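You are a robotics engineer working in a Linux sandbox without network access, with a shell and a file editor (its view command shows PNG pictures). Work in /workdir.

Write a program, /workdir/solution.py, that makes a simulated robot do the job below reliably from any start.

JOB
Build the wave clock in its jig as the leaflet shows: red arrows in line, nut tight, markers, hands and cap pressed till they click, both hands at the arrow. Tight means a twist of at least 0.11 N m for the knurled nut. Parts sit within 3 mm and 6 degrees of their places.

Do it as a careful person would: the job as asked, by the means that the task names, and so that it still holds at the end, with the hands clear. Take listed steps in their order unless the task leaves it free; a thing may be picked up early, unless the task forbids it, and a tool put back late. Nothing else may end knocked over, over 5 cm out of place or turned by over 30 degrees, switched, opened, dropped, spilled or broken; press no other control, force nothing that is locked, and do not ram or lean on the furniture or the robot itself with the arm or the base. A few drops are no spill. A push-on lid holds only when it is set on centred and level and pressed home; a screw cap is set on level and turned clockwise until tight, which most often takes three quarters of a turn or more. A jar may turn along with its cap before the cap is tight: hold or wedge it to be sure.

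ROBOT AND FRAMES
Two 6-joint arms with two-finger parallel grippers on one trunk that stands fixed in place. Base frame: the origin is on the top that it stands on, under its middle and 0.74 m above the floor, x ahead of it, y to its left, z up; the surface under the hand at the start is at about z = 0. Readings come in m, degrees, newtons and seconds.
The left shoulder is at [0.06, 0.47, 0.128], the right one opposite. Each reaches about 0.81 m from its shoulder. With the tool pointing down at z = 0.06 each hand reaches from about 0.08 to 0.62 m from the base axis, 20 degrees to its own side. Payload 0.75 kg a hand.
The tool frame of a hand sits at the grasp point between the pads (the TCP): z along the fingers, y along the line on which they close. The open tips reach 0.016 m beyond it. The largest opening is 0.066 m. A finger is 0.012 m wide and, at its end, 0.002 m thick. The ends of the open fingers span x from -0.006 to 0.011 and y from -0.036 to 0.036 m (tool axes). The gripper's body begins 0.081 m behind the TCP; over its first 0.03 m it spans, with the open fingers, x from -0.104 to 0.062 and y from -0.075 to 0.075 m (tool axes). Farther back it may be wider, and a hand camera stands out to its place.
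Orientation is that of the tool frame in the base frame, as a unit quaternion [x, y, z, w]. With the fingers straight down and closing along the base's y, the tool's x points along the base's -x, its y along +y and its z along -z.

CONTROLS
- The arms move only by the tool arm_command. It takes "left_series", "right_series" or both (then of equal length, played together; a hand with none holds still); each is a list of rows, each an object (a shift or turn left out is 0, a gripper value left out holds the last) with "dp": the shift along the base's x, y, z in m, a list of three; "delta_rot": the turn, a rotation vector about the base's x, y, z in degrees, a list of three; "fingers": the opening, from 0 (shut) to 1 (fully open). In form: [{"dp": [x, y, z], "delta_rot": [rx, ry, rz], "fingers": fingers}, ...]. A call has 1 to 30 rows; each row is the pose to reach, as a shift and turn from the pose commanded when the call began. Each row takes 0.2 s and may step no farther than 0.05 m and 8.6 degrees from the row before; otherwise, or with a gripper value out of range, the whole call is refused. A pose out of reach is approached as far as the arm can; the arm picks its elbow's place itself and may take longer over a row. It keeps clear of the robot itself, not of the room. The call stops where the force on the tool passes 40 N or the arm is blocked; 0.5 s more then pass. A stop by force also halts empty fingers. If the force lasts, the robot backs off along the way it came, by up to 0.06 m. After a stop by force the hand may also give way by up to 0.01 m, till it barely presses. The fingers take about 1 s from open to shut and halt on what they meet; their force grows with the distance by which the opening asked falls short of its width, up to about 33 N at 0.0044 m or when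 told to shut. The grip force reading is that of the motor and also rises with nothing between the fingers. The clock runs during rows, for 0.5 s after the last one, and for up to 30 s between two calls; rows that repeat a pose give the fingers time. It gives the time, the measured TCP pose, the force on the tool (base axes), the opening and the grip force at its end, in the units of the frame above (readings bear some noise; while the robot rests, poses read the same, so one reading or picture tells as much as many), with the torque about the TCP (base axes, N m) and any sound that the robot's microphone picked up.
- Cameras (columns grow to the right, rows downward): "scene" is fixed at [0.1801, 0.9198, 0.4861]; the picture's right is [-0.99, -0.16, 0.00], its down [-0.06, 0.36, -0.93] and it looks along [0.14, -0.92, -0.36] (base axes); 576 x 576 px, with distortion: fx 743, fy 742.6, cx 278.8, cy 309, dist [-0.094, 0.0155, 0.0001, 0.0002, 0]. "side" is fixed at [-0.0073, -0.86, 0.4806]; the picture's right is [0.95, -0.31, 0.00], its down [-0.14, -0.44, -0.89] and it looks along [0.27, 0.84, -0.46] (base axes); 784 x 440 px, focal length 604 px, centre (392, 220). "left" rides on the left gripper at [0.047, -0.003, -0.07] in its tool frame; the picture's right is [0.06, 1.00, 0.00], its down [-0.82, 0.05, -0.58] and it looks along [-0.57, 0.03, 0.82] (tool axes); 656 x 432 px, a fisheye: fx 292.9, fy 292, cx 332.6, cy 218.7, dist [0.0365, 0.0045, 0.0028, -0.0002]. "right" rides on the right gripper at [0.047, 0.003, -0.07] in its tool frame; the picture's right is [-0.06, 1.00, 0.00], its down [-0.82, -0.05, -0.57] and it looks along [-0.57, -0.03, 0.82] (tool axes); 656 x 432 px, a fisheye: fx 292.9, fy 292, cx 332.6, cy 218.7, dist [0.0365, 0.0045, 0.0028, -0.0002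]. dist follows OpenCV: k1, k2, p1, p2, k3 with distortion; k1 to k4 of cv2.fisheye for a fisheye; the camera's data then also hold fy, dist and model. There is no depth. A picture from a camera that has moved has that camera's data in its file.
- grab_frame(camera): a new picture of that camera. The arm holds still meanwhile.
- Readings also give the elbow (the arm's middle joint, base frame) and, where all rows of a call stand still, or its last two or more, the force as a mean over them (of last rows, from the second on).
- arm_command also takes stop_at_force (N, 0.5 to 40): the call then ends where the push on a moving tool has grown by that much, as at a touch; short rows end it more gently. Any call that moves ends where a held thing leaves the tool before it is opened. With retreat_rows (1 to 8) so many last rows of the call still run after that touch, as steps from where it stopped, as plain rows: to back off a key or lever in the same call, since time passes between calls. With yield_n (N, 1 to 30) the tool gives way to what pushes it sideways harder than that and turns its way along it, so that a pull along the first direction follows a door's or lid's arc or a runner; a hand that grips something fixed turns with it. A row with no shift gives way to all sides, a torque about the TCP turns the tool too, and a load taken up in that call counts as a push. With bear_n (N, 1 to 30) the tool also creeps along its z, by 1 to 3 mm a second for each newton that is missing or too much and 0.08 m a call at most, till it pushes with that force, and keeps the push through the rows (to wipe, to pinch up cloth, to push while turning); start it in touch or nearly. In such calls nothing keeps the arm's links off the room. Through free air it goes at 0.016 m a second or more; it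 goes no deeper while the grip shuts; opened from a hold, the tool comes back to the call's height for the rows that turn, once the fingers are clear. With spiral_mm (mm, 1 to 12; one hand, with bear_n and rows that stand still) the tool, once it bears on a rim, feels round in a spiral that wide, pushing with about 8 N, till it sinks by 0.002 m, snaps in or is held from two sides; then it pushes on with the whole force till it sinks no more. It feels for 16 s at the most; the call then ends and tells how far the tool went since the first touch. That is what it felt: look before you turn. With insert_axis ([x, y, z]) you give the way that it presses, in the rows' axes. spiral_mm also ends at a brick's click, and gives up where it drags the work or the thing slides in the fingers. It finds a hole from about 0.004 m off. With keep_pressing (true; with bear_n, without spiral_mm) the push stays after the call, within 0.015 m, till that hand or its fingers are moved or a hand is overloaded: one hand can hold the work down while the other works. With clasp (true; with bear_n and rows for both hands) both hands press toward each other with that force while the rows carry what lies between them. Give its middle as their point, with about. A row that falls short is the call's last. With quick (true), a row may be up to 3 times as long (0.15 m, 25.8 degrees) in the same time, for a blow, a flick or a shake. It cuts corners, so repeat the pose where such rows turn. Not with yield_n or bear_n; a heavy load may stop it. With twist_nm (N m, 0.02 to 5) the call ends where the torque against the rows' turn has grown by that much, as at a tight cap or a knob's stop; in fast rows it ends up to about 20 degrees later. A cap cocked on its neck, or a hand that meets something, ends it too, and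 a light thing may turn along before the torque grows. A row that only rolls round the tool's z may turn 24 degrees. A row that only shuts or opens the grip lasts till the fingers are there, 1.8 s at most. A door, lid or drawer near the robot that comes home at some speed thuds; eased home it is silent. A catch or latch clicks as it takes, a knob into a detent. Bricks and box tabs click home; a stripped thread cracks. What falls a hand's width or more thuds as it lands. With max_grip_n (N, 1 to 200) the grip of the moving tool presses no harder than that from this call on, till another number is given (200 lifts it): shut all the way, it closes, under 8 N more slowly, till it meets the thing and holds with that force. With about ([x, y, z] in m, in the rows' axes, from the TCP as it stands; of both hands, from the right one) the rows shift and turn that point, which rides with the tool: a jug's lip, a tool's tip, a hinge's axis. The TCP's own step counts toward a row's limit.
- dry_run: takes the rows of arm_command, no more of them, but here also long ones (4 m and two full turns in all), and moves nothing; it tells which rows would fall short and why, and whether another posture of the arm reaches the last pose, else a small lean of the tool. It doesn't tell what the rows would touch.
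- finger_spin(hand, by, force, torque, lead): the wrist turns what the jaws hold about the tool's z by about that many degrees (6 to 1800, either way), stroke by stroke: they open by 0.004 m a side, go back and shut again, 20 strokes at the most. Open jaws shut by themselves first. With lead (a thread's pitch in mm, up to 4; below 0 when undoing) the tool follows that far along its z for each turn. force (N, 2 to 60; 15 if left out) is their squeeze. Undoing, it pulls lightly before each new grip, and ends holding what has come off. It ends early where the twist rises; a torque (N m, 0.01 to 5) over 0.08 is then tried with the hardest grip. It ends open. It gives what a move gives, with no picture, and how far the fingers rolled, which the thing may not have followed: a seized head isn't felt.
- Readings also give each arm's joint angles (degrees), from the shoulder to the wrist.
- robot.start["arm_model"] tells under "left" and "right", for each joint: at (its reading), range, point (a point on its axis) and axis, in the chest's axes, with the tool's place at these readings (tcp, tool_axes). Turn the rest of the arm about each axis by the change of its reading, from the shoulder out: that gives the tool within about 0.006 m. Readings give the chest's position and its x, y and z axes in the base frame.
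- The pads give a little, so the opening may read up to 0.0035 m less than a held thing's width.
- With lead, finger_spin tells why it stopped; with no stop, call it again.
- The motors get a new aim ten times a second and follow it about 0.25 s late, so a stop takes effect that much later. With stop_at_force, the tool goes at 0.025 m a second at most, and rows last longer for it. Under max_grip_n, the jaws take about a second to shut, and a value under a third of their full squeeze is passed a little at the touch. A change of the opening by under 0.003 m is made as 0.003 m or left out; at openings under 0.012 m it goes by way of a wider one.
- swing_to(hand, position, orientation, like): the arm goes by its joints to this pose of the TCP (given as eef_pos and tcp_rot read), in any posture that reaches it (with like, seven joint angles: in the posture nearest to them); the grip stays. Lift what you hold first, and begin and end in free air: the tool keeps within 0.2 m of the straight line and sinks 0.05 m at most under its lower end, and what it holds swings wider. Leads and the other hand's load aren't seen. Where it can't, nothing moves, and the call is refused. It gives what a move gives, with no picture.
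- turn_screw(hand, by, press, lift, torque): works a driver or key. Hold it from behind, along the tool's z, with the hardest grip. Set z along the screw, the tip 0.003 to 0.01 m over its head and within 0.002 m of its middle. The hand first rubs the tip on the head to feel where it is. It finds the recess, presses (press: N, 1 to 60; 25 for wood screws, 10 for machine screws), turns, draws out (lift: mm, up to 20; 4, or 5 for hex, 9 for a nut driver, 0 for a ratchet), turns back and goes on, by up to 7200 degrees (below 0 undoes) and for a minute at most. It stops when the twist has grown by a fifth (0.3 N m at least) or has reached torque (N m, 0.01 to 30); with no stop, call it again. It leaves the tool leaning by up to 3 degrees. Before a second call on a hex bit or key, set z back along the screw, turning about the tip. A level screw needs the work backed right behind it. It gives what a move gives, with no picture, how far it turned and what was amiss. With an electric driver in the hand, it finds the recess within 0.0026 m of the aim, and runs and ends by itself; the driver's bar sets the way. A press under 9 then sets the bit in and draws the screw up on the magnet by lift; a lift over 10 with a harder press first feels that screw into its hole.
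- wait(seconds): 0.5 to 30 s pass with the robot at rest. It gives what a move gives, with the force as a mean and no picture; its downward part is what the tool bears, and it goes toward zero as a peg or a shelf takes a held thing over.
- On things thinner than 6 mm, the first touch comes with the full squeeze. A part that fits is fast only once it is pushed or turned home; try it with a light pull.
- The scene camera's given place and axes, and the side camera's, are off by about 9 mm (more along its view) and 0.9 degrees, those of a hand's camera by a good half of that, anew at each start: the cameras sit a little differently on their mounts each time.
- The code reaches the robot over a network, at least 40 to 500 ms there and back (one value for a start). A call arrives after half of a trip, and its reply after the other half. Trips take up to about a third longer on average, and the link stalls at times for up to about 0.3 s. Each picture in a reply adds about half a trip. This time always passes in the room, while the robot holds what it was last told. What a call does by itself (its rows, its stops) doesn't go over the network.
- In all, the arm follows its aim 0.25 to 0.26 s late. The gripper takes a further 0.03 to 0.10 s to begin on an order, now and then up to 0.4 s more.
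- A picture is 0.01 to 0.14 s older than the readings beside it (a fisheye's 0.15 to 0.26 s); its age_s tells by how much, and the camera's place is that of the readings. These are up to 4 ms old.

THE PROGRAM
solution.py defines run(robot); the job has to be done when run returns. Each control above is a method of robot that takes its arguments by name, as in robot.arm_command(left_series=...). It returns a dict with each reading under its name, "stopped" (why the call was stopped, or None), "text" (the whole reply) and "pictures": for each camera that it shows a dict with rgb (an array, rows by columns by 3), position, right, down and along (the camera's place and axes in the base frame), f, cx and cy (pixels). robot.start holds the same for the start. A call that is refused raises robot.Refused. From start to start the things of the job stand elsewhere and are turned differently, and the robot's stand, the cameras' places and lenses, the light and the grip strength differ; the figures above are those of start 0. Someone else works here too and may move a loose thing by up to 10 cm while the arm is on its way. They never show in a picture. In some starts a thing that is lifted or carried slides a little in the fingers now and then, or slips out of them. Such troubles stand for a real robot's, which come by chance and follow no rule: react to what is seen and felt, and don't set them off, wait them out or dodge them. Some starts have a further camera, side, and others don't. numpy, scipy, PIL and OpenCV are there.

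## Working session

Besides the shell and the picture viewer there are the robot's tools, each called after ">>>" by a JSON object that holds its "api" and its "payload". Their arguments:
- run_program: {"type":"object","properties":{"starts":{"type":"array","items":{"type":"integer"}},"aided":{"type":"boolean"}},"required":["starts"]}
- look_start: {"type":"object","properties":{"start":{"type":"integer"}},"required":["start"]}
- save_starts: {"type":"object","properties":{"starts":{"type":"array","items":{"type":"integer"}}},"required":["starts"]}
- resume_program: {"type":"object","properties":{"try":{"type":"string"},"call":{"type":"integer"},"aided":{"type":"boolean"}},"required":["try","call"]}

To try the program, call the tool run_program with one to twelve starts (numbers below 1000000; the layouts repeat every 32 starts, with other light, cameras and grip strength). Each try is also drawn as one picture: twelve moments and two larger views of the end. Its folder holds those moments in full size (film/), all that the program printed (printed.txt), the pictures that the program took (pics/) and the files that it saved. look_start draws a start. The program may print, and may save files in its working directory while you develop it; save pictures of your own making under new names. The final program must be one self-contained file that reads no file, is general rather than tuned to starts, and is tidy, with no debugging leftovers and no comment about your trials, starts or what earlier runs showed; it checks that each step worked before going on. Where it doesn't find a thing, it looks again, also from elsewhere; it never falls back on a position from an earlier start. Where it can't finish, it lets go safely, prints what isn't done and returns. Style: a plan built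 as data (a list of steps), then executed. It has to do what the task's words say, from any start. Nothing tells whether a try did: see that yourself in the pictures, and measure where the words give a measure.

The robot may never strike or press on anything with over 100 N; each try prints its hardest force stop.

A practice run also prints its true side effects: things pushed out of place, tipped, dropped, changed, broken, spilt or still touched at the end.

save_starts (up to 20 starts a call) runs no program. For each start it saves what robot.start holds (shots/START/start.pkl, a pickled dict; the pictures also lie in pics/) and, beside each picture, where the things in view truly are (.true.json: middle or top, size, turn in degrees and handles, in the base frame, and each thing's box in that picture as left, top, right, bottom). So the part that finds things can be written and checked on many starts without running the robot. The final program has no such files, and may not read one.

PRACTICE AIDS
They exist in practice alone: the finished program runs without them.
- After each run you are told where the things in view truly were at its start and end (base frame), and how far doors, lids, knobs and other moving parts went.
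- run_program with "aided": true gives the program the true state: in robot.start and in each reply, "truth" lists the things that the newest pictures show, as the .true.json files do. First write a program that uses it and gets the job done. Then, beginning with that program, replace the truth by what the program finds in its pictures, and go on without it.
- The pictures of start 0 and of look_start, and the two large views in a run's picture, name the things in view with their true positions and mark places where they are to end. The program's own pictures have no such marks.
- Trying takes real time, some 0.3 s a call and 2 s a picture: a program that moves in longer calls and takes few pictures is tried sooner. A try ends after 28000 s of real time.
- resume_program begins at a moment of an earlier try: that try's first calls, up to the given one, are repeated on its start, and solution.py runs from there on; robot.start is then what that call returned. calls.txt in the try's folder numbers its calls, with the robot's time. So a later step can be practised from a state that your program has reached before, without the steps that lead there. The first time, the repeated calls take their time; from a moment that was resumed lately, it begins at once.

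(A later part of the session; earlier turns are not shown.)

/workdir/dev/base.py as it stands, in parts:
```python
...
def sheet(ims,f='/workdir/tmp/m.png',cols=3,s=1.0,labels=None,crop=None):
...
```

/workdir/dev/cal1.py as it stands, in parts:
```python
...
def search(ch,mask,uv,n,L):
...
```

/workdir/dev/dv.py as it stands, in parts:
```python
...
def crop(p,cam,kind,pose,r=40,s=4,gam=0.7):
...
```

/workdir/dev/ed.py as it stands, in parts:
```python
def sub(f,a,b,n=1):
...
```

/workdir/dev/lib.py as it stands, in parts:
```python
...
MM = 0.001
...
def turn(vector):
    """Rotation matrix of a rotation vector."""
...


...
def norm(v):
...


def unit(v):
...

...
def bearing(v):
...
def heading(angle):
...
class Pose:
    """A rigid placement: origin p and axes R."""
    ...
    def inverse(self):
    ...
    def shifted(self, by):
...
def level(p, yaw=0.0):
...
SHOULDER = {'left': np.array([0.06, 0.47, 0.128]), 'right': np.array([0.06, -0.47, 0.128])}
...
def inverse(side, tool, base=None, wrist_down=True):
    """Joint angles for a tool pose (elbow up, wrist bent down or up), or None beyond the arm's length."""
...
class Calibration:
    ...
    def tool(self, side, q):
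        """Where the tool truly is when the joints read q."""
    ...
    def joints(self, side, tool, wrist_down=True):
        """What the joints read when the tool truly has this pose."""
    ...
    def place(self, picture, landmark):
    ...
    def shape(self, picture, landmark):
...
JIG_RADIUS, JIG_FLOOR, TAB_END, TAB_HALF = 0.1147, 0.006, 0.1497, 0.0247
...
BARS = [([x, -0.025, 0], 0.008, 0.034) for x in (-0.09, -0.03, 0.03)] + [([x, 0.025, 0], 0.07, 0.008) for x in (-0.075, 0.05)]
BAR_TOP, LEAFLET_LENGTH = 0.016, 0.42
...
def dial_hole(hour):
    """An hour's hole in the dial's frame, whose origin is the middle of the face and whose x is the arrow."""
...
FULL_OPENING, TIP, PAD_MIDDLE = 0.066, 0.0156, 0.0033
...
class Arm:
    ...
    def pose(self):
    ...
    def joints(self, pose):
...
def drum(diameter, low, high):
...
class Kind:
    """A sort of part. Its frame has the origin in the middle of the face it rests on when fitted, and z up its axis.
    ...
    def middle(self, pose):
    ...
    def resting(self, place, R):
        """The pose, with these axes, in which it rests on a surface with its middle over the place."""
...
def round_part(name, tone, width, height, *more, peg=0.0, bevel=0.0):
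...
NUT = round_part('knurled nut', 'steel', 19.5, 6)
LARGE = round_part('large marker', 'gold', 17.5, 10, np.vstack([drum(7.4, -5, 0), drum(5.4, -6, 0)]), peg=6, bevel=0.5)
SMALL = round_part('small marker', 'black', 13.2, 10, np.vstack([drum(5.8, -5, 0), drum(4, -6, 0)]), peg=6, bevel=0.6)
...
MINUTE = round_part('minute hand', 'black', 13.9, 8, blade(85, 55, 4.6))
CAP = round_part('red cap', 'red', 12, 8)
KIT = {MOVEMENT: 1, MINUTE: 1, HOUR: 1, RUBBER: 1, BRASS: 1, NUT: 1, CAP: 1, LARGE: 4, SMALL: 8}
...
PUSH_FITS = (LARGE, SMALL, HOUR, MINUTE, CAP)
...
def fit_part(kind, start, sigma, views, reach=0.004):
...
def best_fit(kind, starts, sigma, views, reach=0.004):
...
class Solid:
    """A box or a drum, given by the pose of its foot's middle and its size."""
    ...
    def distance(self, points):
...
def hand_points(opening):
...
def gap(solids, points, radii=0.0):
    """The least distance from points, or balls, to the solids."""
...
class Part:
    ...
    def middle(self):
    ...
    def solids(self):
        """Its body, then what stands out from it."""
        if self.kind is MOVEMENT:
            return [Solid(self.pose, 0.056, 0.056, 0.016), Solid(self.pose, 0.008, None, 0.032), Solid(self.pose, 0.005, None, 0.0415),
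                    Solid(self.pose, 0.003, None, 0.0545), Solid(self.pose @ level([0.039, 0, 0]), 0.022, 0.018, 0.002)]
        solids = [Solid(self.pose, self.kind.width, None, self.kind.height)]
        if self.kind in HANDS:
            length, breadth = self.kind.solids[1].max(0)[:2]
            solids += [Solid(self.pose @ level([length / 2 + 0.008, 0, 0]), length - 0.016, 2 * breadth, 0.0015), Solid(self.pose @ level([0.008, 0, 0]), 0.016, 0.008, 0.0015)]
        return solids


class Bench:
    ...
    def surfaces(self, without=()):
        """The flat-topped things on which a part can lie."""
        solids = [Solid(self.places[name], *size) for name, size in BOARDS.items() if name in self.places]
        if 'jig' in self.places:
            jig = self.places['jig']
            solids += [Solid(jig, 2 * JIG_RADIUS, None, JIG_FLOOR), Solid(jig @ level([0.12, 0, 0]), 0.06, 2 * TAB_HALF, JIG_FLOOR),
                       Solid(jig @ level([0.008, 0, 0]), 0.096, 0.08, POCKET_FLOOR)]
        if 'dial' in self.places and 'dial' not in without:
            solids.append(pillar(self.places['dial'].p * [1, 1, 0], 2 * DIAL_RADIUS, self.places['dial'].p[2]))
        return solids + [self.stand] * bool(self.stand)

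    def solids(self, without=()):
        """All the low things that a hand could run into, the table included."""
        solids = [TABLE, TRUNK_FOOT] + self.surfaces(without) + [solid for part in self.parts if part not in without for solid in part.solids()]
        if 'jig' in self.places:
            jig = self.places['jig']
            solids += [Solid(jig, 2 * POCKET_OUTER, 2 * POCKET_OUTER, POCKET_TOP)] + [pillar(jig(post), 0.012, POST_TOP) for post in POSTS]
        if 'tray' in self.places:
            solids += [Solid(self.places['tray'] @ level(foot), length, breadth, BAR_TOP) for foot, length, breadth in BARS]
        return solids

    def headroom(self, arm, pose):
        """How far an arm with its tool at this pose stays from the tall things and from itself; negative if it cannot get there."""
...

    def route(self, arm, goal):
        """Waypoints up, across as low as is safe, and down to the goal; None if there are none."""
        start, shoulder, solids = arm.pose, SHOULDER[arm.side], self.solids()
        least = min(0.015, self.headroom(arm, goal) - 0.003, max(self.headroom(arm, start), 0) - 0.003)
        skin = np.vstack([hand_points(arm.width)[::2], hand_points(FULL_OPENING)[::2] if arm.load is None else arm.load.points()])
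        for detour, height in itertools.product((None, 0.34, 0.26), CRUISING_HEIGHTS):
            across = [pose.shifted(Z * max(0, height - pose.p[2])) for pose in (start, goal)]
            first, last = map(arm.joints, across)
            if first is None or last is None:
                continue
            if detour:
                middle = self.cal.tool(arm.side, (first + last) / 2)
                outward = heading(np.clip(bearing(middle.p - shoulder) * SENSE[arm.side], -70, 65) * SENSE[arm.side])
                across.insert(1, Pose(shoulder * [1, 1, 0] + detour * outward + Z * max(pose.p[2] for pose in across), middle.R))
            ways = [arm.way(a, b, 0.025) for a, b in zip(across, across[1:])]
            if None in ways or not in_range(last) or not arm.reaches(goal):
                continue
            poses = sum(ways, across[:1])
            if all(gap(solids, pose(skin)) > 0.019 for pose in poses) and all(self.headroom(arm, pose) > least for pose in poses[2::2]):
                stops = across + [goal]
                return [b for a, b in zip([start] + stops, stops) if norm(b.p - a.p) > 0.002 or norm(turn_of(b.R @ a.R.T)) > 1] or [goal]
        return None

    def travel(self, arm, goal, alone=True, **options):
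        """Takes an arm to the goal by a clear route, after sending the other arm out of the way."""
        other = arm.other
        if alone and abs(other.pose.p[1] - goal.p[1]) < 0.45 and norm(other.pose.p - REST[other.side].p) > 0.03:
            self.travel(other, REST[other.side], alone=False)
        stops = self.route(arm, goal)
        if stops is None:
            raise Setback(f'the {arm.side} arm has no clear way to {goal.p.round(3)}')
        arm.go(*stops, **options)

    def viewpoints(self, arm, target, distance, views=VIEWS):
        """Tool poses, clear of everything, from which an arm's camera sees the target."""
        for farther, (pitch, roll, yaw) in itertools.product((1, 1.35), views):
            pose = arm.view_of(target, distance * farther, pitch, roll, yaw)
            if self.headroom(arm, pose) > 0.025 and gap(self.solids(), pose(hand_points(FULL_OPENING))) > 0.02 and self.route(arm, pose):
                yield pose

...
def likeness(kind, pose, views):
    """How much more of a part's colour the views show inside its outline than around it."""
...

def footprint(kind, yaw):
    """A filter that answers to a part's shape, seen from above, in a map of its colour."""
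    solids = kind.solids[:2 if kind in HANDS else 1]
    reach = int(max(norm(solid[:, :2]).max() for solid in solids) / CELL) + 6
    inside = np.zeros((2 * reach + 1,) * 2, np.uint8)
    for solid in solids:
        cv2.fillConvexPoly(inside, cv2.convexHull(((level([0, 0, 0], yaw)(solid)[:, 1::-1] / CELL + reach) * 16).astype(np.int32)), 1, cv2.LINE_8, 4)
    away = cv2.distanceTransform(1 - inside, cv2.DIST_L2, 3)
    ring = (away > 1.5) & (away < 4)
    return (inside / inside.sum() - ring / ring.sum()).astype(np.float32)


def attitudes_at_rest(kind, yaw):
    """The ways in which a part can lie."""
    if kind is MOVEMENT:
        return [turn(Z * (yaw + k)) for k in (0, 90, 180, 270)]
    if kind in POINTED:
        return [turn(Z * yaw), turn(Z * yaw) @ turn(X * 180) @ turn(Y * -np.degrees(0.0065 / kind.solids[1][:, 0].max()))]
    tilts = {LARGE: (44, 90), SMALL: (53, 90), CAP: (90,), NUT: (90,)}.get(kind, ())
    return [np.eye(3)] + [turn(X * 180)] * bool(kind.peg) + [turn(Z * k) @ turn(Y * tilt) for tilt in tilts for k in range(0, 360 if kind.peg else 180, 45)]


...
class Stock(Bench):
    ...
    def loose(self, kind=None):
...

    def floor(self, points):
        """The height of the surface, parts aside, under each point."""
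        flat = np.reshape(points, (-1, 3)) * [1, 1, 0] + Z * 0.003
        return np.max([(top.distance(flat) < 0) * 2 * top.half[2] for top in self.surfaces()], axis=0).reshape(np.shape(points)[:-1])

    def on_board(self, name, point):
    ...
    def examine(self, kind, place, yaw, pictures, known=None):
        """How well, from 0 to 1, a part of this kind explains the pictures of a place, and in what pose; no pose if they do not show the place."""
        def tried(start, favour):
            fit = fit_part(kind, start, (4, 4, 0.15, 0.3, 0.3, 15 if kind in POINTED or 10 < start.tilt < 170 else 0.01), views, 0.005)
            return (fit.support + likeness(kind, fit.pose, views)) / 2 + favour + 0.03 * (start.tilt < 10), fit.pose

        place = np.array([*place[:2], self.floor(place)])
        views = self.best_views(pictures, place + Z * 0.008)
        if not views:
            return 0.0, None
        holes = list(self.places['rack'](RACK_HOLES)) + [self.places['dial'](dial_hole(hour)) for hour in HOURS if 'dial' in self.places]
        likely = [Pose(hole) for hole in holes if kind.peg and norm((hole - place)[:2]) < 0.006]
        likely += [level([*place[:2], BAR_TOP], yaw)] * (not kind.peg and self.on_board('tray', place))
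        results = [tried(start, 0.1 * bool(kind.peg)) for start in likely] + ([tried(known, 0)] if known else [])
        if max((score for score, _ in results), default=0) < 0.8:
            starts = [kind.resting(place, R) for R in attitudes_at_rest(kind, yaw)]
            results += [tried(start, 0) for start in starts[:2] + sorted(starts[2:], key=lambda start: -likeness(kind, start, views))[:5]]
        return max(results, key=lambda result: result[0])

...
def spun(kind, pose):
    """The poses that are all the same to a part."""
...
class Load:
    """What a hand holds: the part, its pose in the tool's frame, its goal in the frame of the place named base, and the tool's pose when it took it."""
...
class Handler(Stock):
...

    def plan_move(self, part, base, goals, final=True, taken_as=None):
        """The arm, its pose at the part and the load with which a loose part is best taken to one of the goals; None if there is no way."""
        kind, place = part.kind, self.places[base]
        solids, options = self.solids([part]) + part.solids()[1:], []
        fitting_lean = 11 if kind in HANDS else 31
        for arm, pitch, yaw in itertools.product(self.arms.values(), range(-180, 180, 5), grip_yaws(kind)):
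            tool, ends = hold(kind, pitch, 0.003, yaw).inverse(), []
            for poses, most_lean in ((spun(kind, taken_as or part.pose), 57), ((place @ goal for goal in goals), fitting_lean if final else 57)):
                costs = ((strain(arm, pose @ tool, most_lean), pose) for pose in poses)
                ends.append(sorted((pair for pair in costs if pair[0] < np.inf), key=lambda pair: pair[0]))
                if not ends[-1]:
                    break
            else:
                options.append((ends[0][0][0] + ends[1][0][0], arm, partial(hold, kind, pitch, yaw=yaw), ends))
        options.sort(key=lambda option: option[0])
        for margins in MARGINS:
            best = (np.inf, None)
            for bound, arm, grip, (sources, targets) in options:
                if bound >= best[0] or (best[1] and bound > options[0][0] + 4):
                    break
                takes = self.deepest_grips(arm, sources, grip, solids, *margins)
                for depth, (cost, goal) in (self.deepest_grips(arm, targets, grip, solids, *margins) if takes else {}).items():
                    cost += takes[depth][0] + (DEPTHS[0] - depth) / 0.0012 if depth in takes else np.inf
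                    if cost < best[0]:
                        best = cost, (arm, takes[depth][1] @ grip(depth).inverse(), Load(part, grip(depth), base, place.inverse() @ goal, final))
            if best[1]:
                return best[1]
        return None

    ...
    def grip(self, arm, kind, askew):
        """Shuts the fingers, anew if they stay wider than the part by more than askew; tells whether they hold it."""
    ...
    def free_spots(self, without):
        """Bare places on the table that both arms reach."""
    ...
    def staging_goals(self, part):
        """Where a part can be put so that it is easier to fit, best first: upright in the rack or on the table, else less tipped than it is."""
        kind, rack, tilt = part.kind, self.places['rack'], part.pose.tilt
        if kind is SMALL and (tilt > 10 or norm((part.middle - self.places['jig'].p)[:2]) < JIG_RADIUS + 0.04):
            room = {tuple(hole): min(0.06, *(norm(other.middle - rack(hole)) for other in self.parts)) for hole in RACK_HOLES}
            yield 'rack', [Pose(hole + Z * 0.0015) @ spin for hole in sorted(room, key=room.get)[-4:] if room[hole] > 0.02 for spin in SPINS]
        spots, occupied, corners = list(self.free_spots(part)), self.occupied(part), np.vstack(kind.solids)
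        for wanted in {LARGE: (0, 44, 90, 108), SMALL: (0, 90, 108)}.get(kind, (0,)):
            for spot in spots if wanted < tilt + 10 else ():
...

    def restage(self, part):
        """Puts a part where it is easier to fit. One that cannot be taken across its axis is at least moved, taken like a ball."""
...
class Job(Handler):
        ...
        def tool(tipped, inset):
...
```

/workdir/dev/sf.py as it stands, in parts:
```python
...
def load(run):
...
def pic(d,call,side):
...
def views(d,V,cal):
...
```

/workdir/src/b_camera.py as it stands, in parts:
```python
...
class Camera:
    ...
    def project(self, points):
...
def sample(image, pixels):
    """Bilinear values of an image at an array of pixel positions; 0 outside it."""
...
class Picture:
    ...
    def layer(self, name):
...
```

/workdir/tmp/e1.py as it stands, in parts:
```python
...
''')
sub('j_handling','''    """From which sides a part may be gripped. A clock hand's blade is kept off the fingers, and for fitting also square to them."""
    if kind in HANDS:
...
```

```bash
cd /workdir/dev; cat > q3.py <<'E'
from sf import *
np.set_printoptions(precision=2,suppress=True,linewidth=190)
for run in sys.argv[1:]:
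    d=sorted(glob.glob(f'/workdir/runs/{run}*'))[0]; F,cal=pickle.load(open(d+'/fits.pkl','rb'))
    n27=[int(l.split()[0][1:]) for l in open(d+'/log.txt') if 'STEP 27' in l][0]
    S=[f for f in F if getattr(f[2],'name','')=='red cap' and f[1] in('examine','take') and f[0]>n27]
    for a,b in zip(S,S[1:]):
        if a[1]=='examine' and b[1]=='take':
            V=views(d,a[4]+b[4],cal); out=[]
            for h in(6,7,8,9,10):
                k=round_part('c','red',12,h); g=best_fit(k,[a[3].pose.shifted(Z*z) for z in(0,.002,.004)],(3,3,4,.01,.01,.01),V,0.003); out.append(f'h{h} z{g.pose.p[2]*1000:.1f} {g.support:.2f}')
            print(run,a[0],'z0 %.1f'%(a[3].pose.p[2]*1000),out)
E
python3 q3.py 041_start35 041_start38 041_start42 041_start48 040_start34; grep -h "press height" ../runs/0[34]*/log.txt | tail -30 | cut -c1-40 | tr '\n' ' '
```

```text
041_start35 815 z0 0.1 ['h6 z4.7 0.75', 'h7 z3.6 0.78', 'h8 z2.7 0.96', 'h9 z1.9 0.96', 'h10 z0.7 0.74']
041_start35 911 z0 -0.1 ['h6 z2.4 0.57', 'h7 z2.1 0.55', 'h8 z2.4 0.51', 'h9 z2.1 0.47', 'h10 z2.9 0.45']
041_start35 1018 z0 -0.1 ['h6 z2.7 0.59', 'h7 z2.6 0.54', 'h8 z0.0 0.54', 'h9 z3.0 0.49', 'h10 z3.1 0.44']
041_start38 886 z0 -0.0 ['h6 z2.2 0.77', 'h7 z0.8 0.95', 'h8 z0.2 0.99', 'h9 z-0.6 0.88', 'h10 z-1.8 0.75']
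041_start42 714 z0 -0.0 ['h6 z2.2 0.77', 'h7 z1.0 0.83', 'h8 z0.2 0.97', 'h9 z-0.6 0.87', 'h10 z-1.6 0.76']
041_start48 832 z0 0.1 ['h6 z2.4 0.74', 'h7 z1.4 0.79', 'h8 z0.3 0.97', 'h9 z-0.4 0.86', 'h10 z-1.5 0.71']
040_start34 836 z0 8.1 ['h6 z10.3 0.78', 'h7 z9.1 0.99', 'h8 z8.4 0.99', 'h9 z7.5 0.89', 'h10 z6.4 0.79']
#446   press height -9.1 cpu0.2 #156   press height 0.6 cpu0.2 #257   press height 0.3 cpu0.1 #169   press height 1.1 cpu0.2 #278   press height 0.3 cpu0.1 #899   press height -0.1 cpu0.1 #157   press height 0.6 cpu0.1 #259   press height 0.3 cpu0.1 #163   press height 0.9 cpu0.1 #237   press height 0.4 cpu0.2 #164   press height 0.8 cpu0.1 #263   press height 0.4 cpu0.1 #527   press height 0.5 cpu0.1 #153   press height 0.7 cpu0.1 #238   press height 0.5 cpu0.1 #165   press height 0.7 cpu0.1 #243   press height 0.0 cpu0.1 #155   press height 0.9 cpu0.1 #231   press height 0.3 cpu0.1 #161   press height 1.1 cpu0.1 #248   press height 0.6 cpu0.1 #919   press height 0.2 cpu0.2 #188   press height 1.2 cpu0.1 #280   press height 0.7 cpu0.1 #157   press height 1.1 cpu0.1 #248   press height 0.4 cpu0.1 #159   press height 0.7 cpu0.1 #240   press height 0.2 cpu0.1 #164   press height 0.8 cpu0.1 #277   press height 0.3 cpu0.1 
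```

```bash
cd /workdir/dev; cat > capz2.py <<'E'
from sf import *
ims=[];lab=[]
d,F=load(sys.argv[1]); lo=int(sys.argv[2])
S=[f for f in F if getattr(f[2],'name','')=='red cap' and f[0]>=lo and f[1] in sys.argv[3].split(',')]
for n,w,what,f,V in S:
    for c,side,cam,width in V[:3]:
        p=pic(d,c,side); u=cam.project(what.middle(f.pose)).round().astype(int)
        im=p.rgb[max(0,u[1]-27):u[1]+27,max(0,u[0]-27):u[0]+27].astype(float)/255
        ims.append((cv2.resize(im,None,fx=3,fy=3,interpolation=cv2.INTER_CUBIC).clip(0,1)**0.7*255).astype(np.uint8)); lab.append(f'{c} {w[:4]} t{f.pose.tilt:.0f} {f.support:.2f}')
sheet(ims[:40],cols=8,labels=lab[:40])
E
python3 capz2.py 041_start35 0 examine,take,measure_load
```

```text
(no output)
```

View /workdir/tmp/m.png

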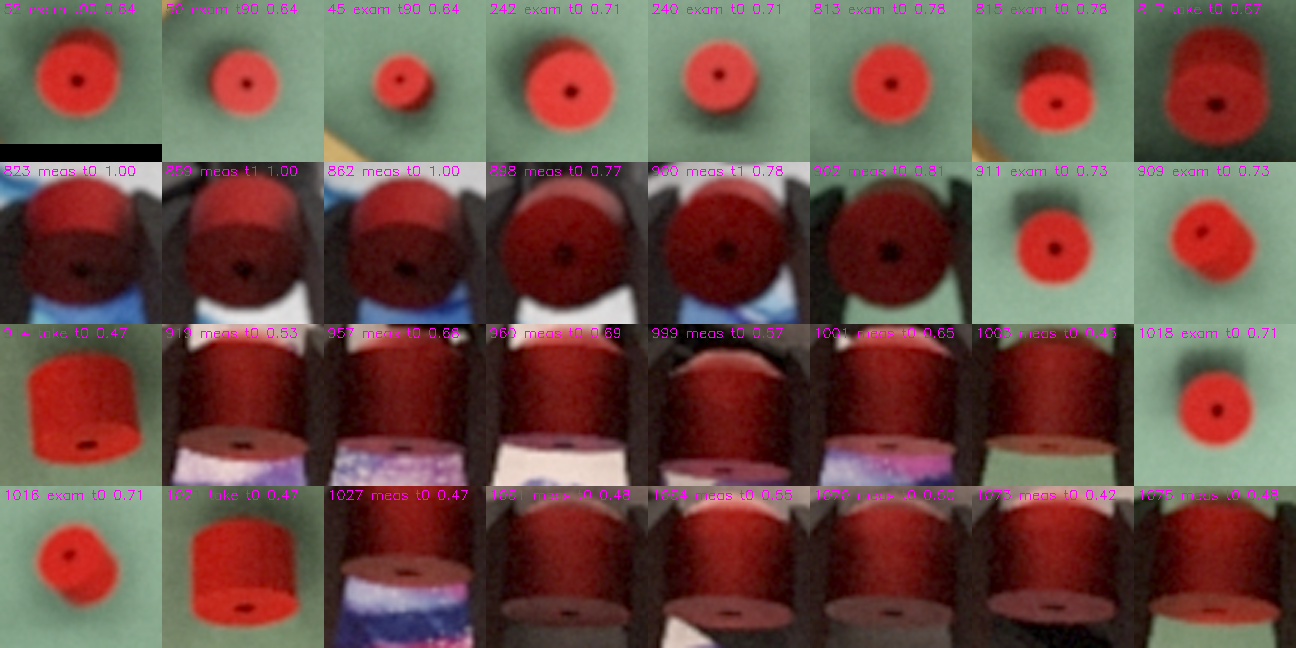

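```bash
cd /workdir/dev; cat > q4.py <<'E'
from sf import *
np.set_printoptions(precision=2,suppress=True,linewidth=190)
d=sorted(glob.glob(f'/workdir/runs/041_start35*'))[0]; F,cal=pickle.load(open(d+'/fits.pkl','rb'))
S=[f for f in F if getattr(f[2],'name','')=='red cap' and f[1] in('examine','take') and f[0]>800]
def dome(h,n=5): return np.vstack([drum(12*np.cos(a),8,8+h*np.sin(a)) for a in np.linspace(0,1.4,n)])
ims=[]
for a,b in zip(S,S[1:]):
    if a[1]=='examine' and b[1]=='take':
        V=views(d,a[4]+b[4],cal); m=CAP.middle(a[3].pose)*[1,1,0]
        for h in(0.01,2,3):
            k=Kind('c','red',.012,.008,[np.vstack([drum(12,0,8),dome(h)])])
            g=best_fit(k,[k.resting(m,turn(Z*y)@turn(Y*t)) for y in range(0,360,30) for t in(140,175)],(3,3,3,15,15,15),V,0.003)
            g=fit_part(k,g.pose,(3,3,3,15,15,15),V,0.002)
            print(a[0],h,'tilt %.1f sup %.2f'%(g.pose.tilt,g.support),'middle',k.middle(g.pose)*1000,'lowest %.1f'%(g.pose(k.solids[0])[:,2].min()*1000))
        ims+=[crop(p,c,k,g.pose,32,5) for p,c in V]
sheet(ims,cols=3)
E
python3 q4.py
```

```text
815 0.01 tilt 178.9 sup 0.98 middle [ 356.49 -303.5     6.65] lowest 2.5
815 2 tilt 178.9 sup 0.96 middle [ 356.46 -303.5     6.72] lowest 0.7
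815 3 tilt 178.7 sup 0.98 middle [ 356.49 -303.49    6.79] lowest -0.2
911 0.01 tilt 144.5 sup 0.98 middle [114.55 -78.57   5.3 ] lowest -1.4
911 2 tilt 139.4 sup 1.00 middle [114.57 -78.61   5.73] lowest -1.5
911 3 tilt 134.9 sup 0.97 middle [114.65 -78.85   6.  ] lowest -1.5
1018 0.01 tilt 143.4 sup 0.94 middle [115.3  -75.41   5.6 ] lowest -1.2
1018 2 tilt 139.5 sup 0.97 middle [115.31 -75.51   5.91] lowest -1.3
1018 3 tilt 135.0 sup 0.99 middle [115.34 -75.75   6.19] lowest -1.3
```

View /workdir/tmp/m.png

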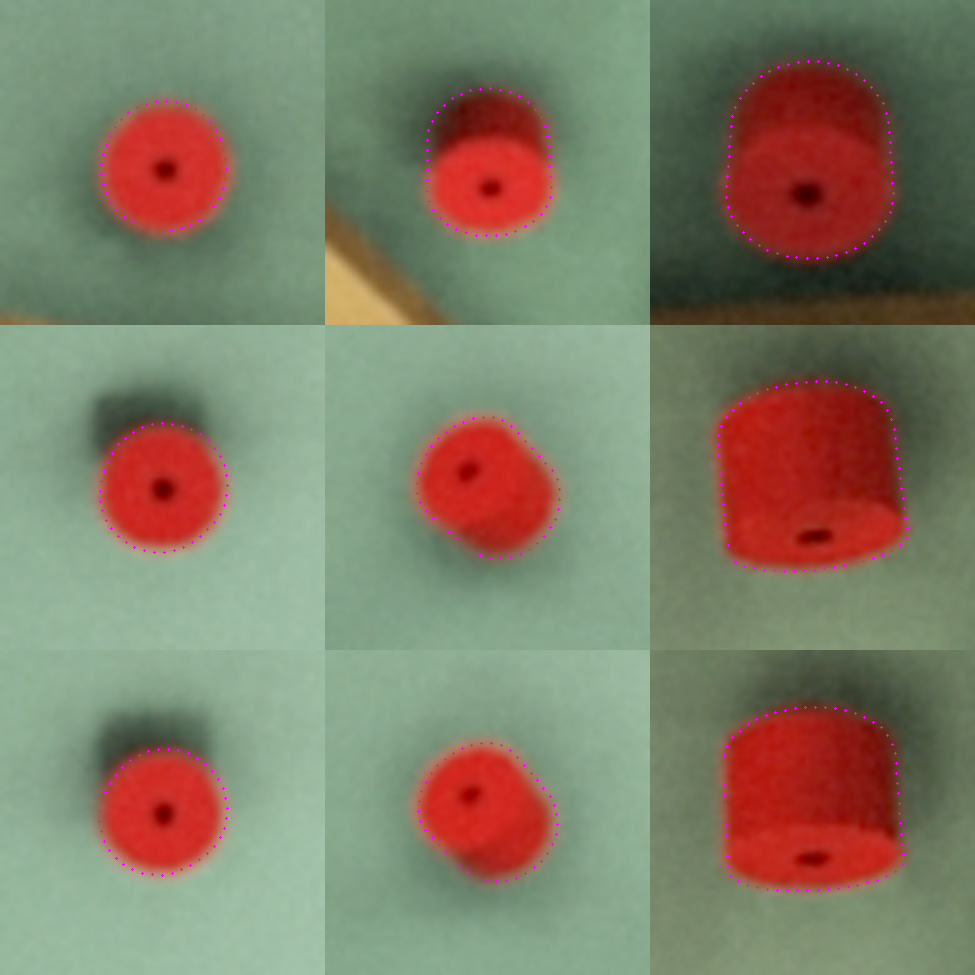

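```bash
cd /workdir; grep -n "reduce\|copyreg" dev/*.py build.sh | head; cat build.sh; python3 - <<'E'
import glob,collections,re
L=collections.defaultdict(list)
for f in glob.glob('/workdir/runs/*/ck_3.pkl'):
    m=re.search(r'(\d+)_start(\d+)',f); L[int(m[2])%32].append(m[1]+'_'+m[2])
print({k:sorted(v)[-1] for k,v in sorted(L.items())}); print('none',[k for k in range(32) if k not in L])
E
python3 - <<'E'
import sys; sys.path.insert(0,'/workdir/dev')
from ed import *
sub('f_parts',"CAP = round_part('red cap', 'red', 12, 8)","CAP = Kind('red cap', 'red', 0.012, 0.008, [np.vstack([drum(12, 0, 8), drum(9, 0, 9.5), drum(3, 0, 11)])])")
sub('i_stock','''    tilts = {LARGE: (44, 90), SMALL: (53, 90), CAP: (90,), NUT: (90,)}.get(kind, ())
    return [np.eye(3)] + [turn(X * 180)] * bool(kind.peg) + [turn(Z * k) @ turn(Y * tilt) for tilt in tilts for k in range(0, 360 if kind.peg else 180, 45)]
''','''    tilts, sided = {LARGE: (44, 90), SMALL: (53, 90), CAP: (90, 140), NUT: (90,)}.get(kind, ()), kind in PUSH_FITS
    return [np.eye(3)] + [turn(X * 180)] * sided + [turn(Z * k) @ turn(Y * tilt) for tilt in tilts for k in range(0, 360 if sided else 180, 45)]
''')
sub('i_stock','''def footprint(kind, yaw):''','''def bore_evidence(pose, views):
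    """How far the views bear out which way up the cap is: a dark dot marks its bore, and its dome has none."""
    scores, around = [], heading(np.arange(0, 360, 30.0))
    for picture, camera in views:
        facing = unit(pose.p - camera.p) @ pose.R[:, 2]
        end = pose @ level(Z * CAP.height * (facing < 0))
        light = sample(picture.layer('light'), camera.project(end(around * np.array([0.3, 1, 1.7, 4])[:, None, None] * MM)))
        scores.append(facing * (0.7 - min(1, light[:3].min() / max(np.median(light[3]), 1e-3))))
    return 0.3 * float(np.mean(scores)) - 0.05


def footprint(kind, yaw):''')
sub('i_stock','''            return (fit.support + likeness(kind, fit.pose, views)) / 2 + favour + 0.03 * (start.tilt < 10), fit.pose
''','''            favour += bore_evidence(fit.pose, views) if kind is CAP else 0.03 * (start.tilt < 10)
            return (fit.support + likeness(kind, fit.pose, views)) / 2 + favour, fit.pose
''')
sub('i_stock','''    def floor(self, points):
        """The height of the surface, parts aside, under each point."""
        flat = np.reshape(points, (-1, 3)) * [1, 1, 0] + Z * 0.003
        return np.max([(top.distance(flat) < 0) * 2 * top.half[2] for top in self.surfaces()], axis=0).reshape(np.shape(points)[:-1])
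''','''    def floor(self, points, margin=0.0):
        """The height of the surface, parts aside, under each point or within a margin of it."""
        flat = np.reshape(points, (-1, 3)) * [1, 1, 0] + Z * 0.003
        return np.max([(top.distance(flat) < margin) * 2 * top.half[2] for top in self.surfaces()], axis=0).reshape(np.shape(points)[:-1])
''')
sub('i_stock',"place = np.array([*place[:2], self.floor(place)])","place = np.array([*place[:2], self.floor(place, 0.003)])")
sub('i_stock','''        likely = [Pose(hole) for hole in holes if kind.peg and norm((hole - place)[:2]) < 0.006]
        likely += [level([*place[:2], BAR_TOP], yaw)] * (not kind.peg and self.on_board('tray', place))
        results = [tried(start, 0.1 * bool(kind.peg)) for start in likely] + ([tried(known, 0)] if known else [])
''','''        results = [tried(Pose(hole), 0.1) for hole in holes if kind.peg and norm((hole - place)[:2]) < 0.006] + ([tried(known, 0)] if known else [])
''')
sub('h_bench','''        if 'tray' in self.places:
            solids += [Solid(self.places['tray'] @ level(foot), length, breadth, BAR_TOP) for foot, length, breadth in BARS]
        return solids
''','''        return solids
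''')
sub('h_bench','''        if 'jig' in self.places:
            jig = self.places['jig']
            solids += [Solid(jig, 2 * JIG_RADIUS''','''        if 'tray' in self.places:
            solids += [Solid(self.places['tray'] @ level(foot), length, breadth, BAR_TOP) for foot, length, breadth in BARS]
        if 'jig' in self.places:
            jig = self.places['jig']
            solids += [Solid(jig, 2 * JIG_RADIUS''')
sub('h_bench','''    def route(self, arm, goal):
        """Waypoints up, across as low as is safe, and down to the goal; None if there are none."""
        start, shoulder, solids = arm.pose, SHOULDER[arm.side], self.solids()
''','''    def route(self, arm, start, goal):
        """Waypoints up, across as low as is safe, and down to the goal; None if there are none."""
        shoulder, solids = SHOULDER[arm.side], self.solids()
''')
sub('h_bench',"stops = self.route(arm, goal)","stops = self.route(arm, arm.pose, goal)")
sub('h_bench','''            if self.headroom(arm, pose) > 0.025 and gap(self.solids(), pose(hand_points(FULL_OPENING))) > 0.02 and self.route(arm, pose):
''','''            clear = self.headroom(arm, pose) > 0.025 and gap(self.solids(), pose(hand_points(FULL_OPENING))) > 0.02
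            if clear and arm.joints(pose)[2] > 32 and self.route(arm, arm.pose, pose):
''')
sub('h_bench','''"""Tool poses, clear of everything, from which an arm's camera sees the target."""''','''"""Tool poses, clear of everything and short of full stretch, from which an arm's camera sees the target."""''')
sub('j_handling','''                    if cost < best[0]:
                        best = cost, (arm, takes[depth][1] @ grip(depth).inverse(), Load(part, grip(depth), base, place.inverse() @ goal, final))
''','''                    if cost < best[0] and self.passable(arm, takes[depth][1] @ grip(depth).inverse(), goal @ grip(depth).inverse()):
                        best = cost, (arm, takes[depth][1] @ grip(depth).inverse(), Load(part, grip(depth), base, place.inverse() @ goal, final))
''')
sub('j_handling','''    def plan_move(self''','''    def passable(self, arm, *tools):
        """Whether an arm has routes to just above one tool pose after the other."""
        stops = [arm.pose] + [tool.shifted(Z * 0.02) for tool in tools]
        return all(self.route(arm, a, b) for a, b in zip(stops, stops[1:]))

    def plan_move(self''')
sub('j_handling',"{LARGE: (0, 44, 90, 108), SMALL: (0, 90, 108)}","{LARGE: (0, 44, 90, 108), SMALL: (0, 90, 108), CAP: (0, 90, 108)}")
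E
sh build.sh; grep -n "on_board" src/*.py
```

```text
dev/dv.py:31:import copyreg
dev/dv.py:33:copyreg.pickle(Kind,lambda k:(kind_by,(k.name,)))
cat /workdir/src/[a-z]_*.py > /workdir/dev/lib.py
{2: '040_34', 3: '041_35', 4: '040_36', 5: '037_37', 6: '041_38', 7: '021_7', 8: '035_8', 9: '037_41', 10: '041_42', 12: '041_44', 13: '041_45', 14: '036_14', 15: '037_47', 16: '041_48', 17: '037_49', 19: '040_51', 20: '037_52', 21: '041_53', 22: '036_22', 23: '037_55', 24: '037_56', 28: '040_60', 29: '041_61'}
none [0, 1, 11, 18, 25, 26, 27, 30, 31]
src/i_stock.py:84:    def on_board(self, name, point):
src/j_handling.py:124:            if self.on_board(name, middle) and not self.refit(name, pictures):
```

```bash
cd /workdir/dev; cat > q5.py <<'E'
from sf import *
import time
np.set_printoptions(precision=1,suppress=True,linewidth=190)
class J(Job):
    def view(s,p): return p,p.cam
for d in sorted(glob.glob('/workdir/runs/04[01]*')):
    if not os.path.exists(d+'/fits.pkl'): continue
    F,cal=pickle.load(open(d+'/fits.pkl','rb')); n,job=pickle.load(open(d+'/ck_3.pkl','rb')); job.__class__=J
    out=[]
    for n,w,what,f,V in F:
        if w=='examine' and what.name==sys.argv[1] and f.support>0.55:
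            vs=views(d,V,cal)
            for p,c in vs: p.cam=c
            s,pose=job.examine(what,what.middle(f.pose),f.pose.yaw,[p for p,c in vs])
            s2,pose2=job.examine(what,what.middle(f.pose),f.pose.yaw,[p for p,c in vs],f.pose)
            out.append(f'{n}:{f.support:.2f}t{f.pose.tilt:.0f}z{f.pose.p[2]*1000:.0f}>{s:.2f}t{pose.tilt:.0f}z{pose.p[2]*1000:.0f}'+('' if abs(pose2.tilt-pose.tilt)<5 and abs(pose2.p[2]-pose.p[2])<.002 else f'/{s2:.2f}t{pose2.tilt:.0f}z{pose2.p[2]*1000:.0f}'))
    print(d[-2:],*out)
E
python3 q5.py "red cap"; python3 q5.py "minute hand" | cut -c1-250;  python3 q5.py "knurled nut" | cut -c1-250
```

```text
34 107:0.83t0z8>0.83t0z8 836:0.89t0z8>0.88t0z8
36 99:0.85t0z-0>0.84t0z-0 910:1.00t0z0>0.99t0z0
51 100:0.84t0z0>0.84t0z0 937:0.96t0z0>0.96t0z0
60 103:0.85t0z8>0.84t0z8 267:0.88t0z8>0.89t0z8 652:0.78t0z8>0.79t0z8 907:0.92t0z8>0.92t0z8
35 99:0.64t90z6>0.93t180z11 242:0.71t0z0>0.96t180z11 815:0.78t0z0>1.02t180z11 911:0.73t0z-0>0.78t140z10 1018:0.71t0z-0>0.74t140z10
38 100:0.78t0z0>0.78t0z0 886:0.97t0z-0>0.97t0z-0
42 102:0.89t0z-0>0.88t0z-0 714:0.99t0z-0>0.99t0z-0
44 100:0.85t0z8>0.85t0z8 853:0.93t0z8>0.91t0z8
45 100:0.89t0z0>0.88t0z0 115:0.81t0z0>0.82t0z0
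48 99:0.91t0z0>0.94t0z0 832:0.97t0z0>0.95t0z0
53 99:0.92t0z0>0.91t0z0 833:0.98t0z0>0.97t0z0
61 99:0.83t90z6>0.78t0z0
34 107:0.78t0z16>0.78t0z16 140:0.82t0z16>0.82t0z16 789:0.80t0z16>0.80t0z16 808:0.82t0z0>0.82t0z0
36 99:0.69t0z16>0.67t0z16 136:0.72t1z16>0.69t0z16 877:0.76t1z16>0.75t0z16
51 100:0.77t0z16>0.77t0z16 135:0.80t0z16>0.80t0z16 888:0.78t0z16>0.79t0z16 908:0.83t0z0>0.83t0z0
60 103:0.76t0z16>0.76t0z16 142:0.76t1z16>0.74t0z16 652:0.66t0z16>0.66t0z16 878:0.80t0z16>0.80t0z16
35 99:0.73t0z16>0.73t0z16 131:0.79t0z16>0.79t0z16 765:0.77t0z16>0.77t0z16 786:0.83t0z0>0.82t0z0
38 100:0.76t0z16>0.76t0z16 139:0.80t0z16>0.80t0z16 826:0.78t0z16>0.78t0z16 844:0.81t0z-0>0.81t0z-0
42 102:0.72t0z16>0.72t0z16 133:0.80t0z16>0.79t0z16 686:0.80t0z16>0.80t0z16
44 100:0.80t0z16>0.80t0z16 135:0.80t0z16>0.85t0z16 804:0.80t1z16>0.78t1z16 823:0.82t0z0>0.83t0z0
45 100:0.79t0z16>0.79t0z16 165:0.75t0z16>0.74t0z16
48 99:0.75t0z16>0.75t0z16 131:0.70t0z16>0.69t0z16 788:0.76t0z16>0.76t0z16 805:0.88t0z0>0.88t0z0
53 99:0.80t0z16>0.80t0z16 136:0.79t0z16>0.79t0z16 787:0.80t1z16>0.80t0z16 805:0.84t0z0>0.84t0z0
61 99:0.80t0z16>0.83t0z16 135:0.81t0z16>0.81t0z16 885:0.70t0z8>0.61t0z16/0.70t0z8 889:0.70t0z8>0.66t0z16/0.71t0z8 893:0.68t0z8>0.59t0z16/0.68t0z8 897:0.70t0z8>0.60t0z16/0.70t0z8 901:0.68t0z8>0.58t0z16/0.68t1z8 905:0.71t0z8>0.60t0z16/0.71t0z8
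34 107:0.75t0z16>0.76t0z16 282:0.85t0z16>0.85t0z16
36 99:0.72t0z16>0.71t0z16 263:0.78t0z16>0.78t0z16
51 100:0.80t0z16>0.80t0z16 241:0.85t0z16>0.85t0z16
60 103:0.78t0z16>0.83t0z16 267:0.87t0z16>0.86t0z16
35 99:0.79t0z16>0.78t0z16 242:0.85t0z16>0.86t0z16
38 100:0.80t0z16>0.79t0z16 247:0.86t0z16>0.86t0z16
42 102:0.70t0z16>0.71t0z16 235:0.81t0z16>0.82t0z16
44 100:0.82t0z16>0.81t0z16 252:0.88t0z16>0.87t0z16
45 100:0.71t0z16>0.71t0z16 284:0.85t0z16>0.86t0z16
48 99:0.77t0z16>0.77t0z16 252:0.80t0z16>0.80t0z16
53 99:0.77t0z16>0.77t0z16 244:0.85t0z16>0.86t0z16
61 99:0.78t0z16>0.78t0z16 281:0.88t0z16>0.88t0z16
```

```bash
cd /workdir/dev; cat > plan_all.py <<'E'
# offline: can every loose part be brought to its place? python plan_all.py run_start ...
from sf import *
import time,copy
def chain(job,part,base,goal):
    out=''
    for _ in range(5):
        for a in job.arms.values(): a.q=job.cal.joints(a.side,REST[a.side]); a.width=.066
        m=job.plan_move(part,base,spun(part.kind,goal))
        if m: return out+m[0].side[0]
        got=[]
        job.take=lambda *mv: got.append(mv); job.set_down=lambda arm:None
        try: job.restage(part)
        except Setback as e: return out+'FAIL'
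        arm,tool,l=got[0]; p=job.places[l.base]@l.goal; t=p.tilt
        if 95<t<120: ax=unit(np.cross(Z,p.R[:,2])); p=part.kind.resting(part.kind.middle(p)*[1,1,0],turn(ax*(90-t))@p.R)
        part.pose=p; out+=f'{arm.side[0]}{t:.0f}>'
    return out+'LOOP'
for run in sys.argv[1:]:
    d=glob.glob(f'/workdir/runs/{run.replace("_","_start")}')[0]; t0=time.process_time()
    try: n,job=pickle.load(open(d+'/ck_3.pkl','rb'))
    except Exception as e: print(run,'old'); continue
    jig=job.places['jig']; res=[]
    mv=job.loose(MOVEMENT)[0]; res.append('M:'+chain(job,mv,'jig',level(Z*(POCKET_FLOOR+.0015)))); mv.pose,mv.fitted=jig@level(Z*POCKET_FLOOR),True
    for p in job.loose():
        if norm((p.middle-jig.p)[:2])<DIAL_RADIUS+.025:
            got=[]; job.take=lambda *m: got.append(m); job.set_down=lambda arm:None
            try: job.restage(p); l=got[0][2]; p.pose=job.places[l.base]@l.goal; res.append('clr')
            except Setback: res.append('clrFAIL')
    job.places['dial']=jig@level(Z*FACE); job.clock_base='dial'
    todo=[(RUBBER,level(Z*-.003)),(BRASS,level(Z*.006)),(NUT,level(Z*(SHOULDER_TOP-FACE)))]+[(SMALL if h%3 else LARGE,level(dial_hole(h))) for h in MARKER_ORDER]+[(k,level(Z*(SEATS[k]-FACE))) for k in(HOUR,MINUTE,CAP)]
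    for k,goal in todo[1:]:
        if not job.loose(k): res.append(k.name[:2]+':none'); continue
        p=min(job.loose(k),key=lambda p:norm(p.middle-job.places['dial'](goal.p)))
        if k is CAP and os.environ.get('CAPT'): p.pose=CAP.resting(np.array([*p.middle[:2],job.floor(p.middle)]),turn(Z*(n*37%360))@turn(Y*float(os.environ['CAPT'])))
        res.append(f'{k.name[:2]}{p.pose.tilt:.0f}:'.replace('0:',':',1 if p.pose.tilt<0.5 else 0)+chain(job,p,'dial',goal)); p.pose,p.fitted=job.places['dial']@goal,True
    print(run,' '.join(r for r in res if len(r)>4 or r[:3]=='clr'),'cpu%.0f'%(time.process_time()-t0),flush=True)
E
(CAPT=180 python3 plan_all.py 040_34 041_35 040_36 037_37 041_38 035_8 037_41 041_42 041_44 041_45 036_14 > ../tmp/pa1.txt 2>&1 &  CAPT=140 python3 plan_all.py 037_47 041_48 037_49 040_51 037_52 041_53 036_22 037_55 037_56 040_60 041_61 > ../tmp/pa2.txt 2>&1; wait); cat ../tmp/pa1.txt ../tmp/pa2.txt | cut -c1-200; python3 capz2.py 041_start61 0 examine
```

```text
040_34 clr la:r0>l sm:r0>l sm:r0>l ho:r0>l mi:r0>l re180:r90>l90>l90>l90>l90>LOOP cpu38
041_35 la44:l sm:r0>l sm:r0>l ho1:r0>l mi:r0>l re180:r90>r90>r90>r90>r90>LOOP cpu33
040_36 clr la44:r0>l sm90:r0>r sm:r0>l sm:r0>l ho:r0>l mi:r0>l re180:r90>r90>r90>r90>r90>LOOP cpu37
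037_37 clr la:r0>l sm:r0>l sm:r0>l ho:r0>l mi:r0>l re180:r90>r0>l cpu32
041_38 la:r0>l sm180:r90>r90>r0>r sm:r0>l sm:r0>l ho:r0>l mi:r0>l re180:r90>r90>r90>r90>r90>LOOP cpu38
035_8 la:r0>l sm:r0>l sm:r0>l ho1:r0>l mi:r0>l re180:r90>r90>r90>r90>r90>LOOP cpu34
037_41 ho1:r re180:r90>l90>r90>r90>r90>LOOP cpu31
041_42 re180:r90>r90>r90>r90>r90>LOOP cpu32
041_44 la:r0>l sm:r0>l sm:r0>l ho:r0>l mi:r0>l re180:r90>r90>r0>l cpu37
041_45 la44:r sm:r0>l ho:r0>l mi:r0>l re180:r90>r0>l cpu36
036_14 clr la:r0>l sm:r0>l sm:r0>l ho:r0>l mi:r0>l re180:r90>r90>r0>l cpu37
037_47 clr la44:r la44:r0>l sm:r0>l sm:r0>l sm:r0>l ho:r0>l mi:r0>l re140:r90>r90>r90>r90>r90>LOOP cpu39
041_48 sm53:r sm:r0>l ho:r0>l mi:r0>l re140:r90>l0>l cpu29
037_49 la44:r la:r0>l sm:r0>l sm:r0>l ho:r0>l re140:r90>l0>l cpu28
040_51 la:r0>l sm180:r90>r90>r90>r90>r90>LOOP sm:r0>l sm180:r90>r0>l ho:r0>l mi:r0>l re140:r90>r90>r90>r90>r90>LOOP cpu43
037_52 la44:l la:r0>l sm:r0>l sm:r0>l ho:r0>l mi:r0>l re140:r90>l0>l cpu31
041_53 clr la44:r0>l sm:r0>l sm:r0>l ho:r0>l mi:r0>l re140:r90>l0>l cpu32
036_22 sm90:r90>r90>r90>r90>r90>LOOP sm:r0>l ho:r0>l mi:r0>l re140:r90>r90>r90>r90>r90>LOOP cpu36
037_55 clr la:r0>l sm:r0>l ho1:r0>l re140:r90>r90>r90>r90>r90>LOOP cpu32
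037_56 sm90:r90>r0>r ho1:r re140:r90>l90>r90>r90>r90>LOOP cpu40
040_60 clr la44:r sm90:r0>r re140:r90>r90>r0>l cpu33
041_61 clr sm53:r0>r sm:r0>l ho:r0>l re140:r0>l cpu30
```

View /workdir/tmp/m.png

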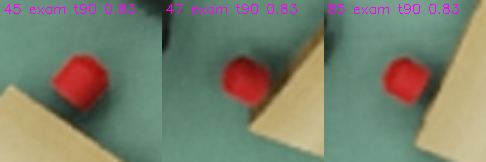

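```bash
cd /workdir/dev; cat > q6.py <<'E'
from sf import *
import time
np.set_printoptions(precision=1,suppress=True,linewidth=190)
d=glob.glob('/workdir/runs/041_start61')[0]; F,cal=pickle.load(open(d+'/fits.pkl','rb'))
n,w,what,f,V=[x for x in F if x[1]=='examine' and x[2] is CAP][0]; vs=views(d,V,cal); m=CAP.middle(f.pose)*[1,1,0]
for R in attitudes_at_rest(CAP,0):
    s=CAP.resting(m,R); g=fit_part(CAP,s,(4,4,.15,.3,.3,15 if 10<s.tilt<170 else .01),vs,0.005)
    print('t%.0f y%.0f'%(s.tilt,bearing(R[:,2])),'like0 %.2f'%likeness(CAP,s,vs),'sup %.2f like %.2f bore %.2f'%(g.support,likeness(CAP,g.pose,vs),bore_evidence(g.pose,vs)),'y%.0f'%bearing(g.pose.R[:,2]))
for run,kind in(('041_42',CAP),('036_22',SMALL)):
    n,job=pickle.load(open(f'/workdir/runs/{run.replace("_","_start")}/ck_3.pkl','rb')); job.places['dial']=job.places['jig']@level(Z*FACE)
    part=job.loose(kind)[0]; job.parts=[part]
    for a in job.arms.values(): a.q=job.cal.joints(a.side,REST[a.side]); a.width=.066
    for spot in job.free_spots(part):
        up=[kind.resting(spot+Z*.0003,s.R) for s in SPINS]; out=[]; t=time.process_time()
        for y in range(0,360,30):
            m=job.plan_move(part,'table',up,False,kind.resting(spot,turn(Z*y)@turn(Y*90)))
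            out.append(f'{y}:'+('-' if not m else f'{m[0].side[0]}{180-m[1].tilt:.0f}/{1000*(TIP-m[2].held(Z*kind.height/2)[2]):.1f}'))
        print(run,spot*1000,*out,'cpu%.1f'%(time.process_time()-t))
E
python3 q6.py
```

```text
t0 y0 like0 0.84 sup 0.70 like 0.81 bore 0.03 y143
t180 y-90 like0 0.82 sup 0.64 like 0.83 bore -0.12 y-49
t90 y0 like0 0.84 sup 0.76 like 0.88 bore -0.06 y1
t90 y45 like0 0.86 sup 0.58 like 0.85 bore -0.04 y53
t90 y90 like0 0.85 sup 0.60 like 0.83 bore -0.03 y90
t90 y135 like0 0.84 sup 0.94 like 0.89 bore -0.03 y166
t90 y180 like0 0.84 sup 0.96 like 0.89 bore -0.04 y174
t90 y-135 like0 0.81 sup 0.64 like 0.85 bore -0.06 y-129
t90 y-90 like0 0.85 sup 0.71 like 0.82 bore -0.04 y-92
t90 y-45 like0 0.84 sup 0.66 like 0.88 bore -0.07 y-24
t140 y0 like0 0.82 sup 0.47 like 0.83 bore -0.11 y0
t140 y45 like0 0.84 sup 0.67 like 0.85 bore -0.09 y63
t140 y90 like0 0.88 sup 0.73 like 0.84 bore -0.08 y86
t140 y135 like0 0.84 sup 0.58 like 0.84 bore -0.08 y123
t140 y180 like0 0.82 sup 0.58 like 0.83 bore -0.10 y-177
t140 y-135 like0 0.81 sup 0.65 like 0.86 bore -0.12 y-121
t140 y-90 like0 0.88 sup 0.80 like 0.87 bore -0.10 y-90
t140 y-45 like0 0.84 sup 0.60 like 0.86 bore -0.12 y-66
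041_42 [115. -75.   0.] 0:- 30:- 60:- 90:- 120:- 150:- 180:- 210:r40/0.5 240:r50/-0.5 270:- 300:r50/-0.5 330:r40/0.5 cpu3.1
041_42 [115.  75.   0.] 0:- 30:l35/-0.5 60:l50/-0.5 90:- 120:l50/-0.5 150:- 180:- 210:- 240:- 270:l35/-0.5 300:- 330:- cpu2.9
041_42 [130. -30.   0.] 0:- 30:- 60:- 90:r35/-0.5 120:- 150:- 180:- 210:- 240:r50/-0.5 270:r35/-0.5 300:r40/0.5 330:- cpu2.8
036_22 [115. -75.   0.] 0:r50/2.5 30:r50/2.5 60:r35/3.5 90:- 120:- 150:- 180:- 210:r35/3.5 240:r50/2.5 270:- 300:r50/2.5 330:r50/2.5 cpu4.1
036_22 [115.  75.   0.] 0:- 30:l45/-0.5 60:l40/1.5 90:- 120:l50/2.5 150:l45/-0.5 180:- 210:- 240:- 270:l35/3.5 300:l40/1.5 330:l45/-0.5 cpu5.2
036_22 [130. -30.   0.] 0:r50/1.5 30:r50/1.5 60:l50/1.5 90:r35/3.5 120:- 150:- 180:- 210:- 240:r35/3.5 270:- 300:r35/3.5 330:r35/3.5 cpu4.5
```

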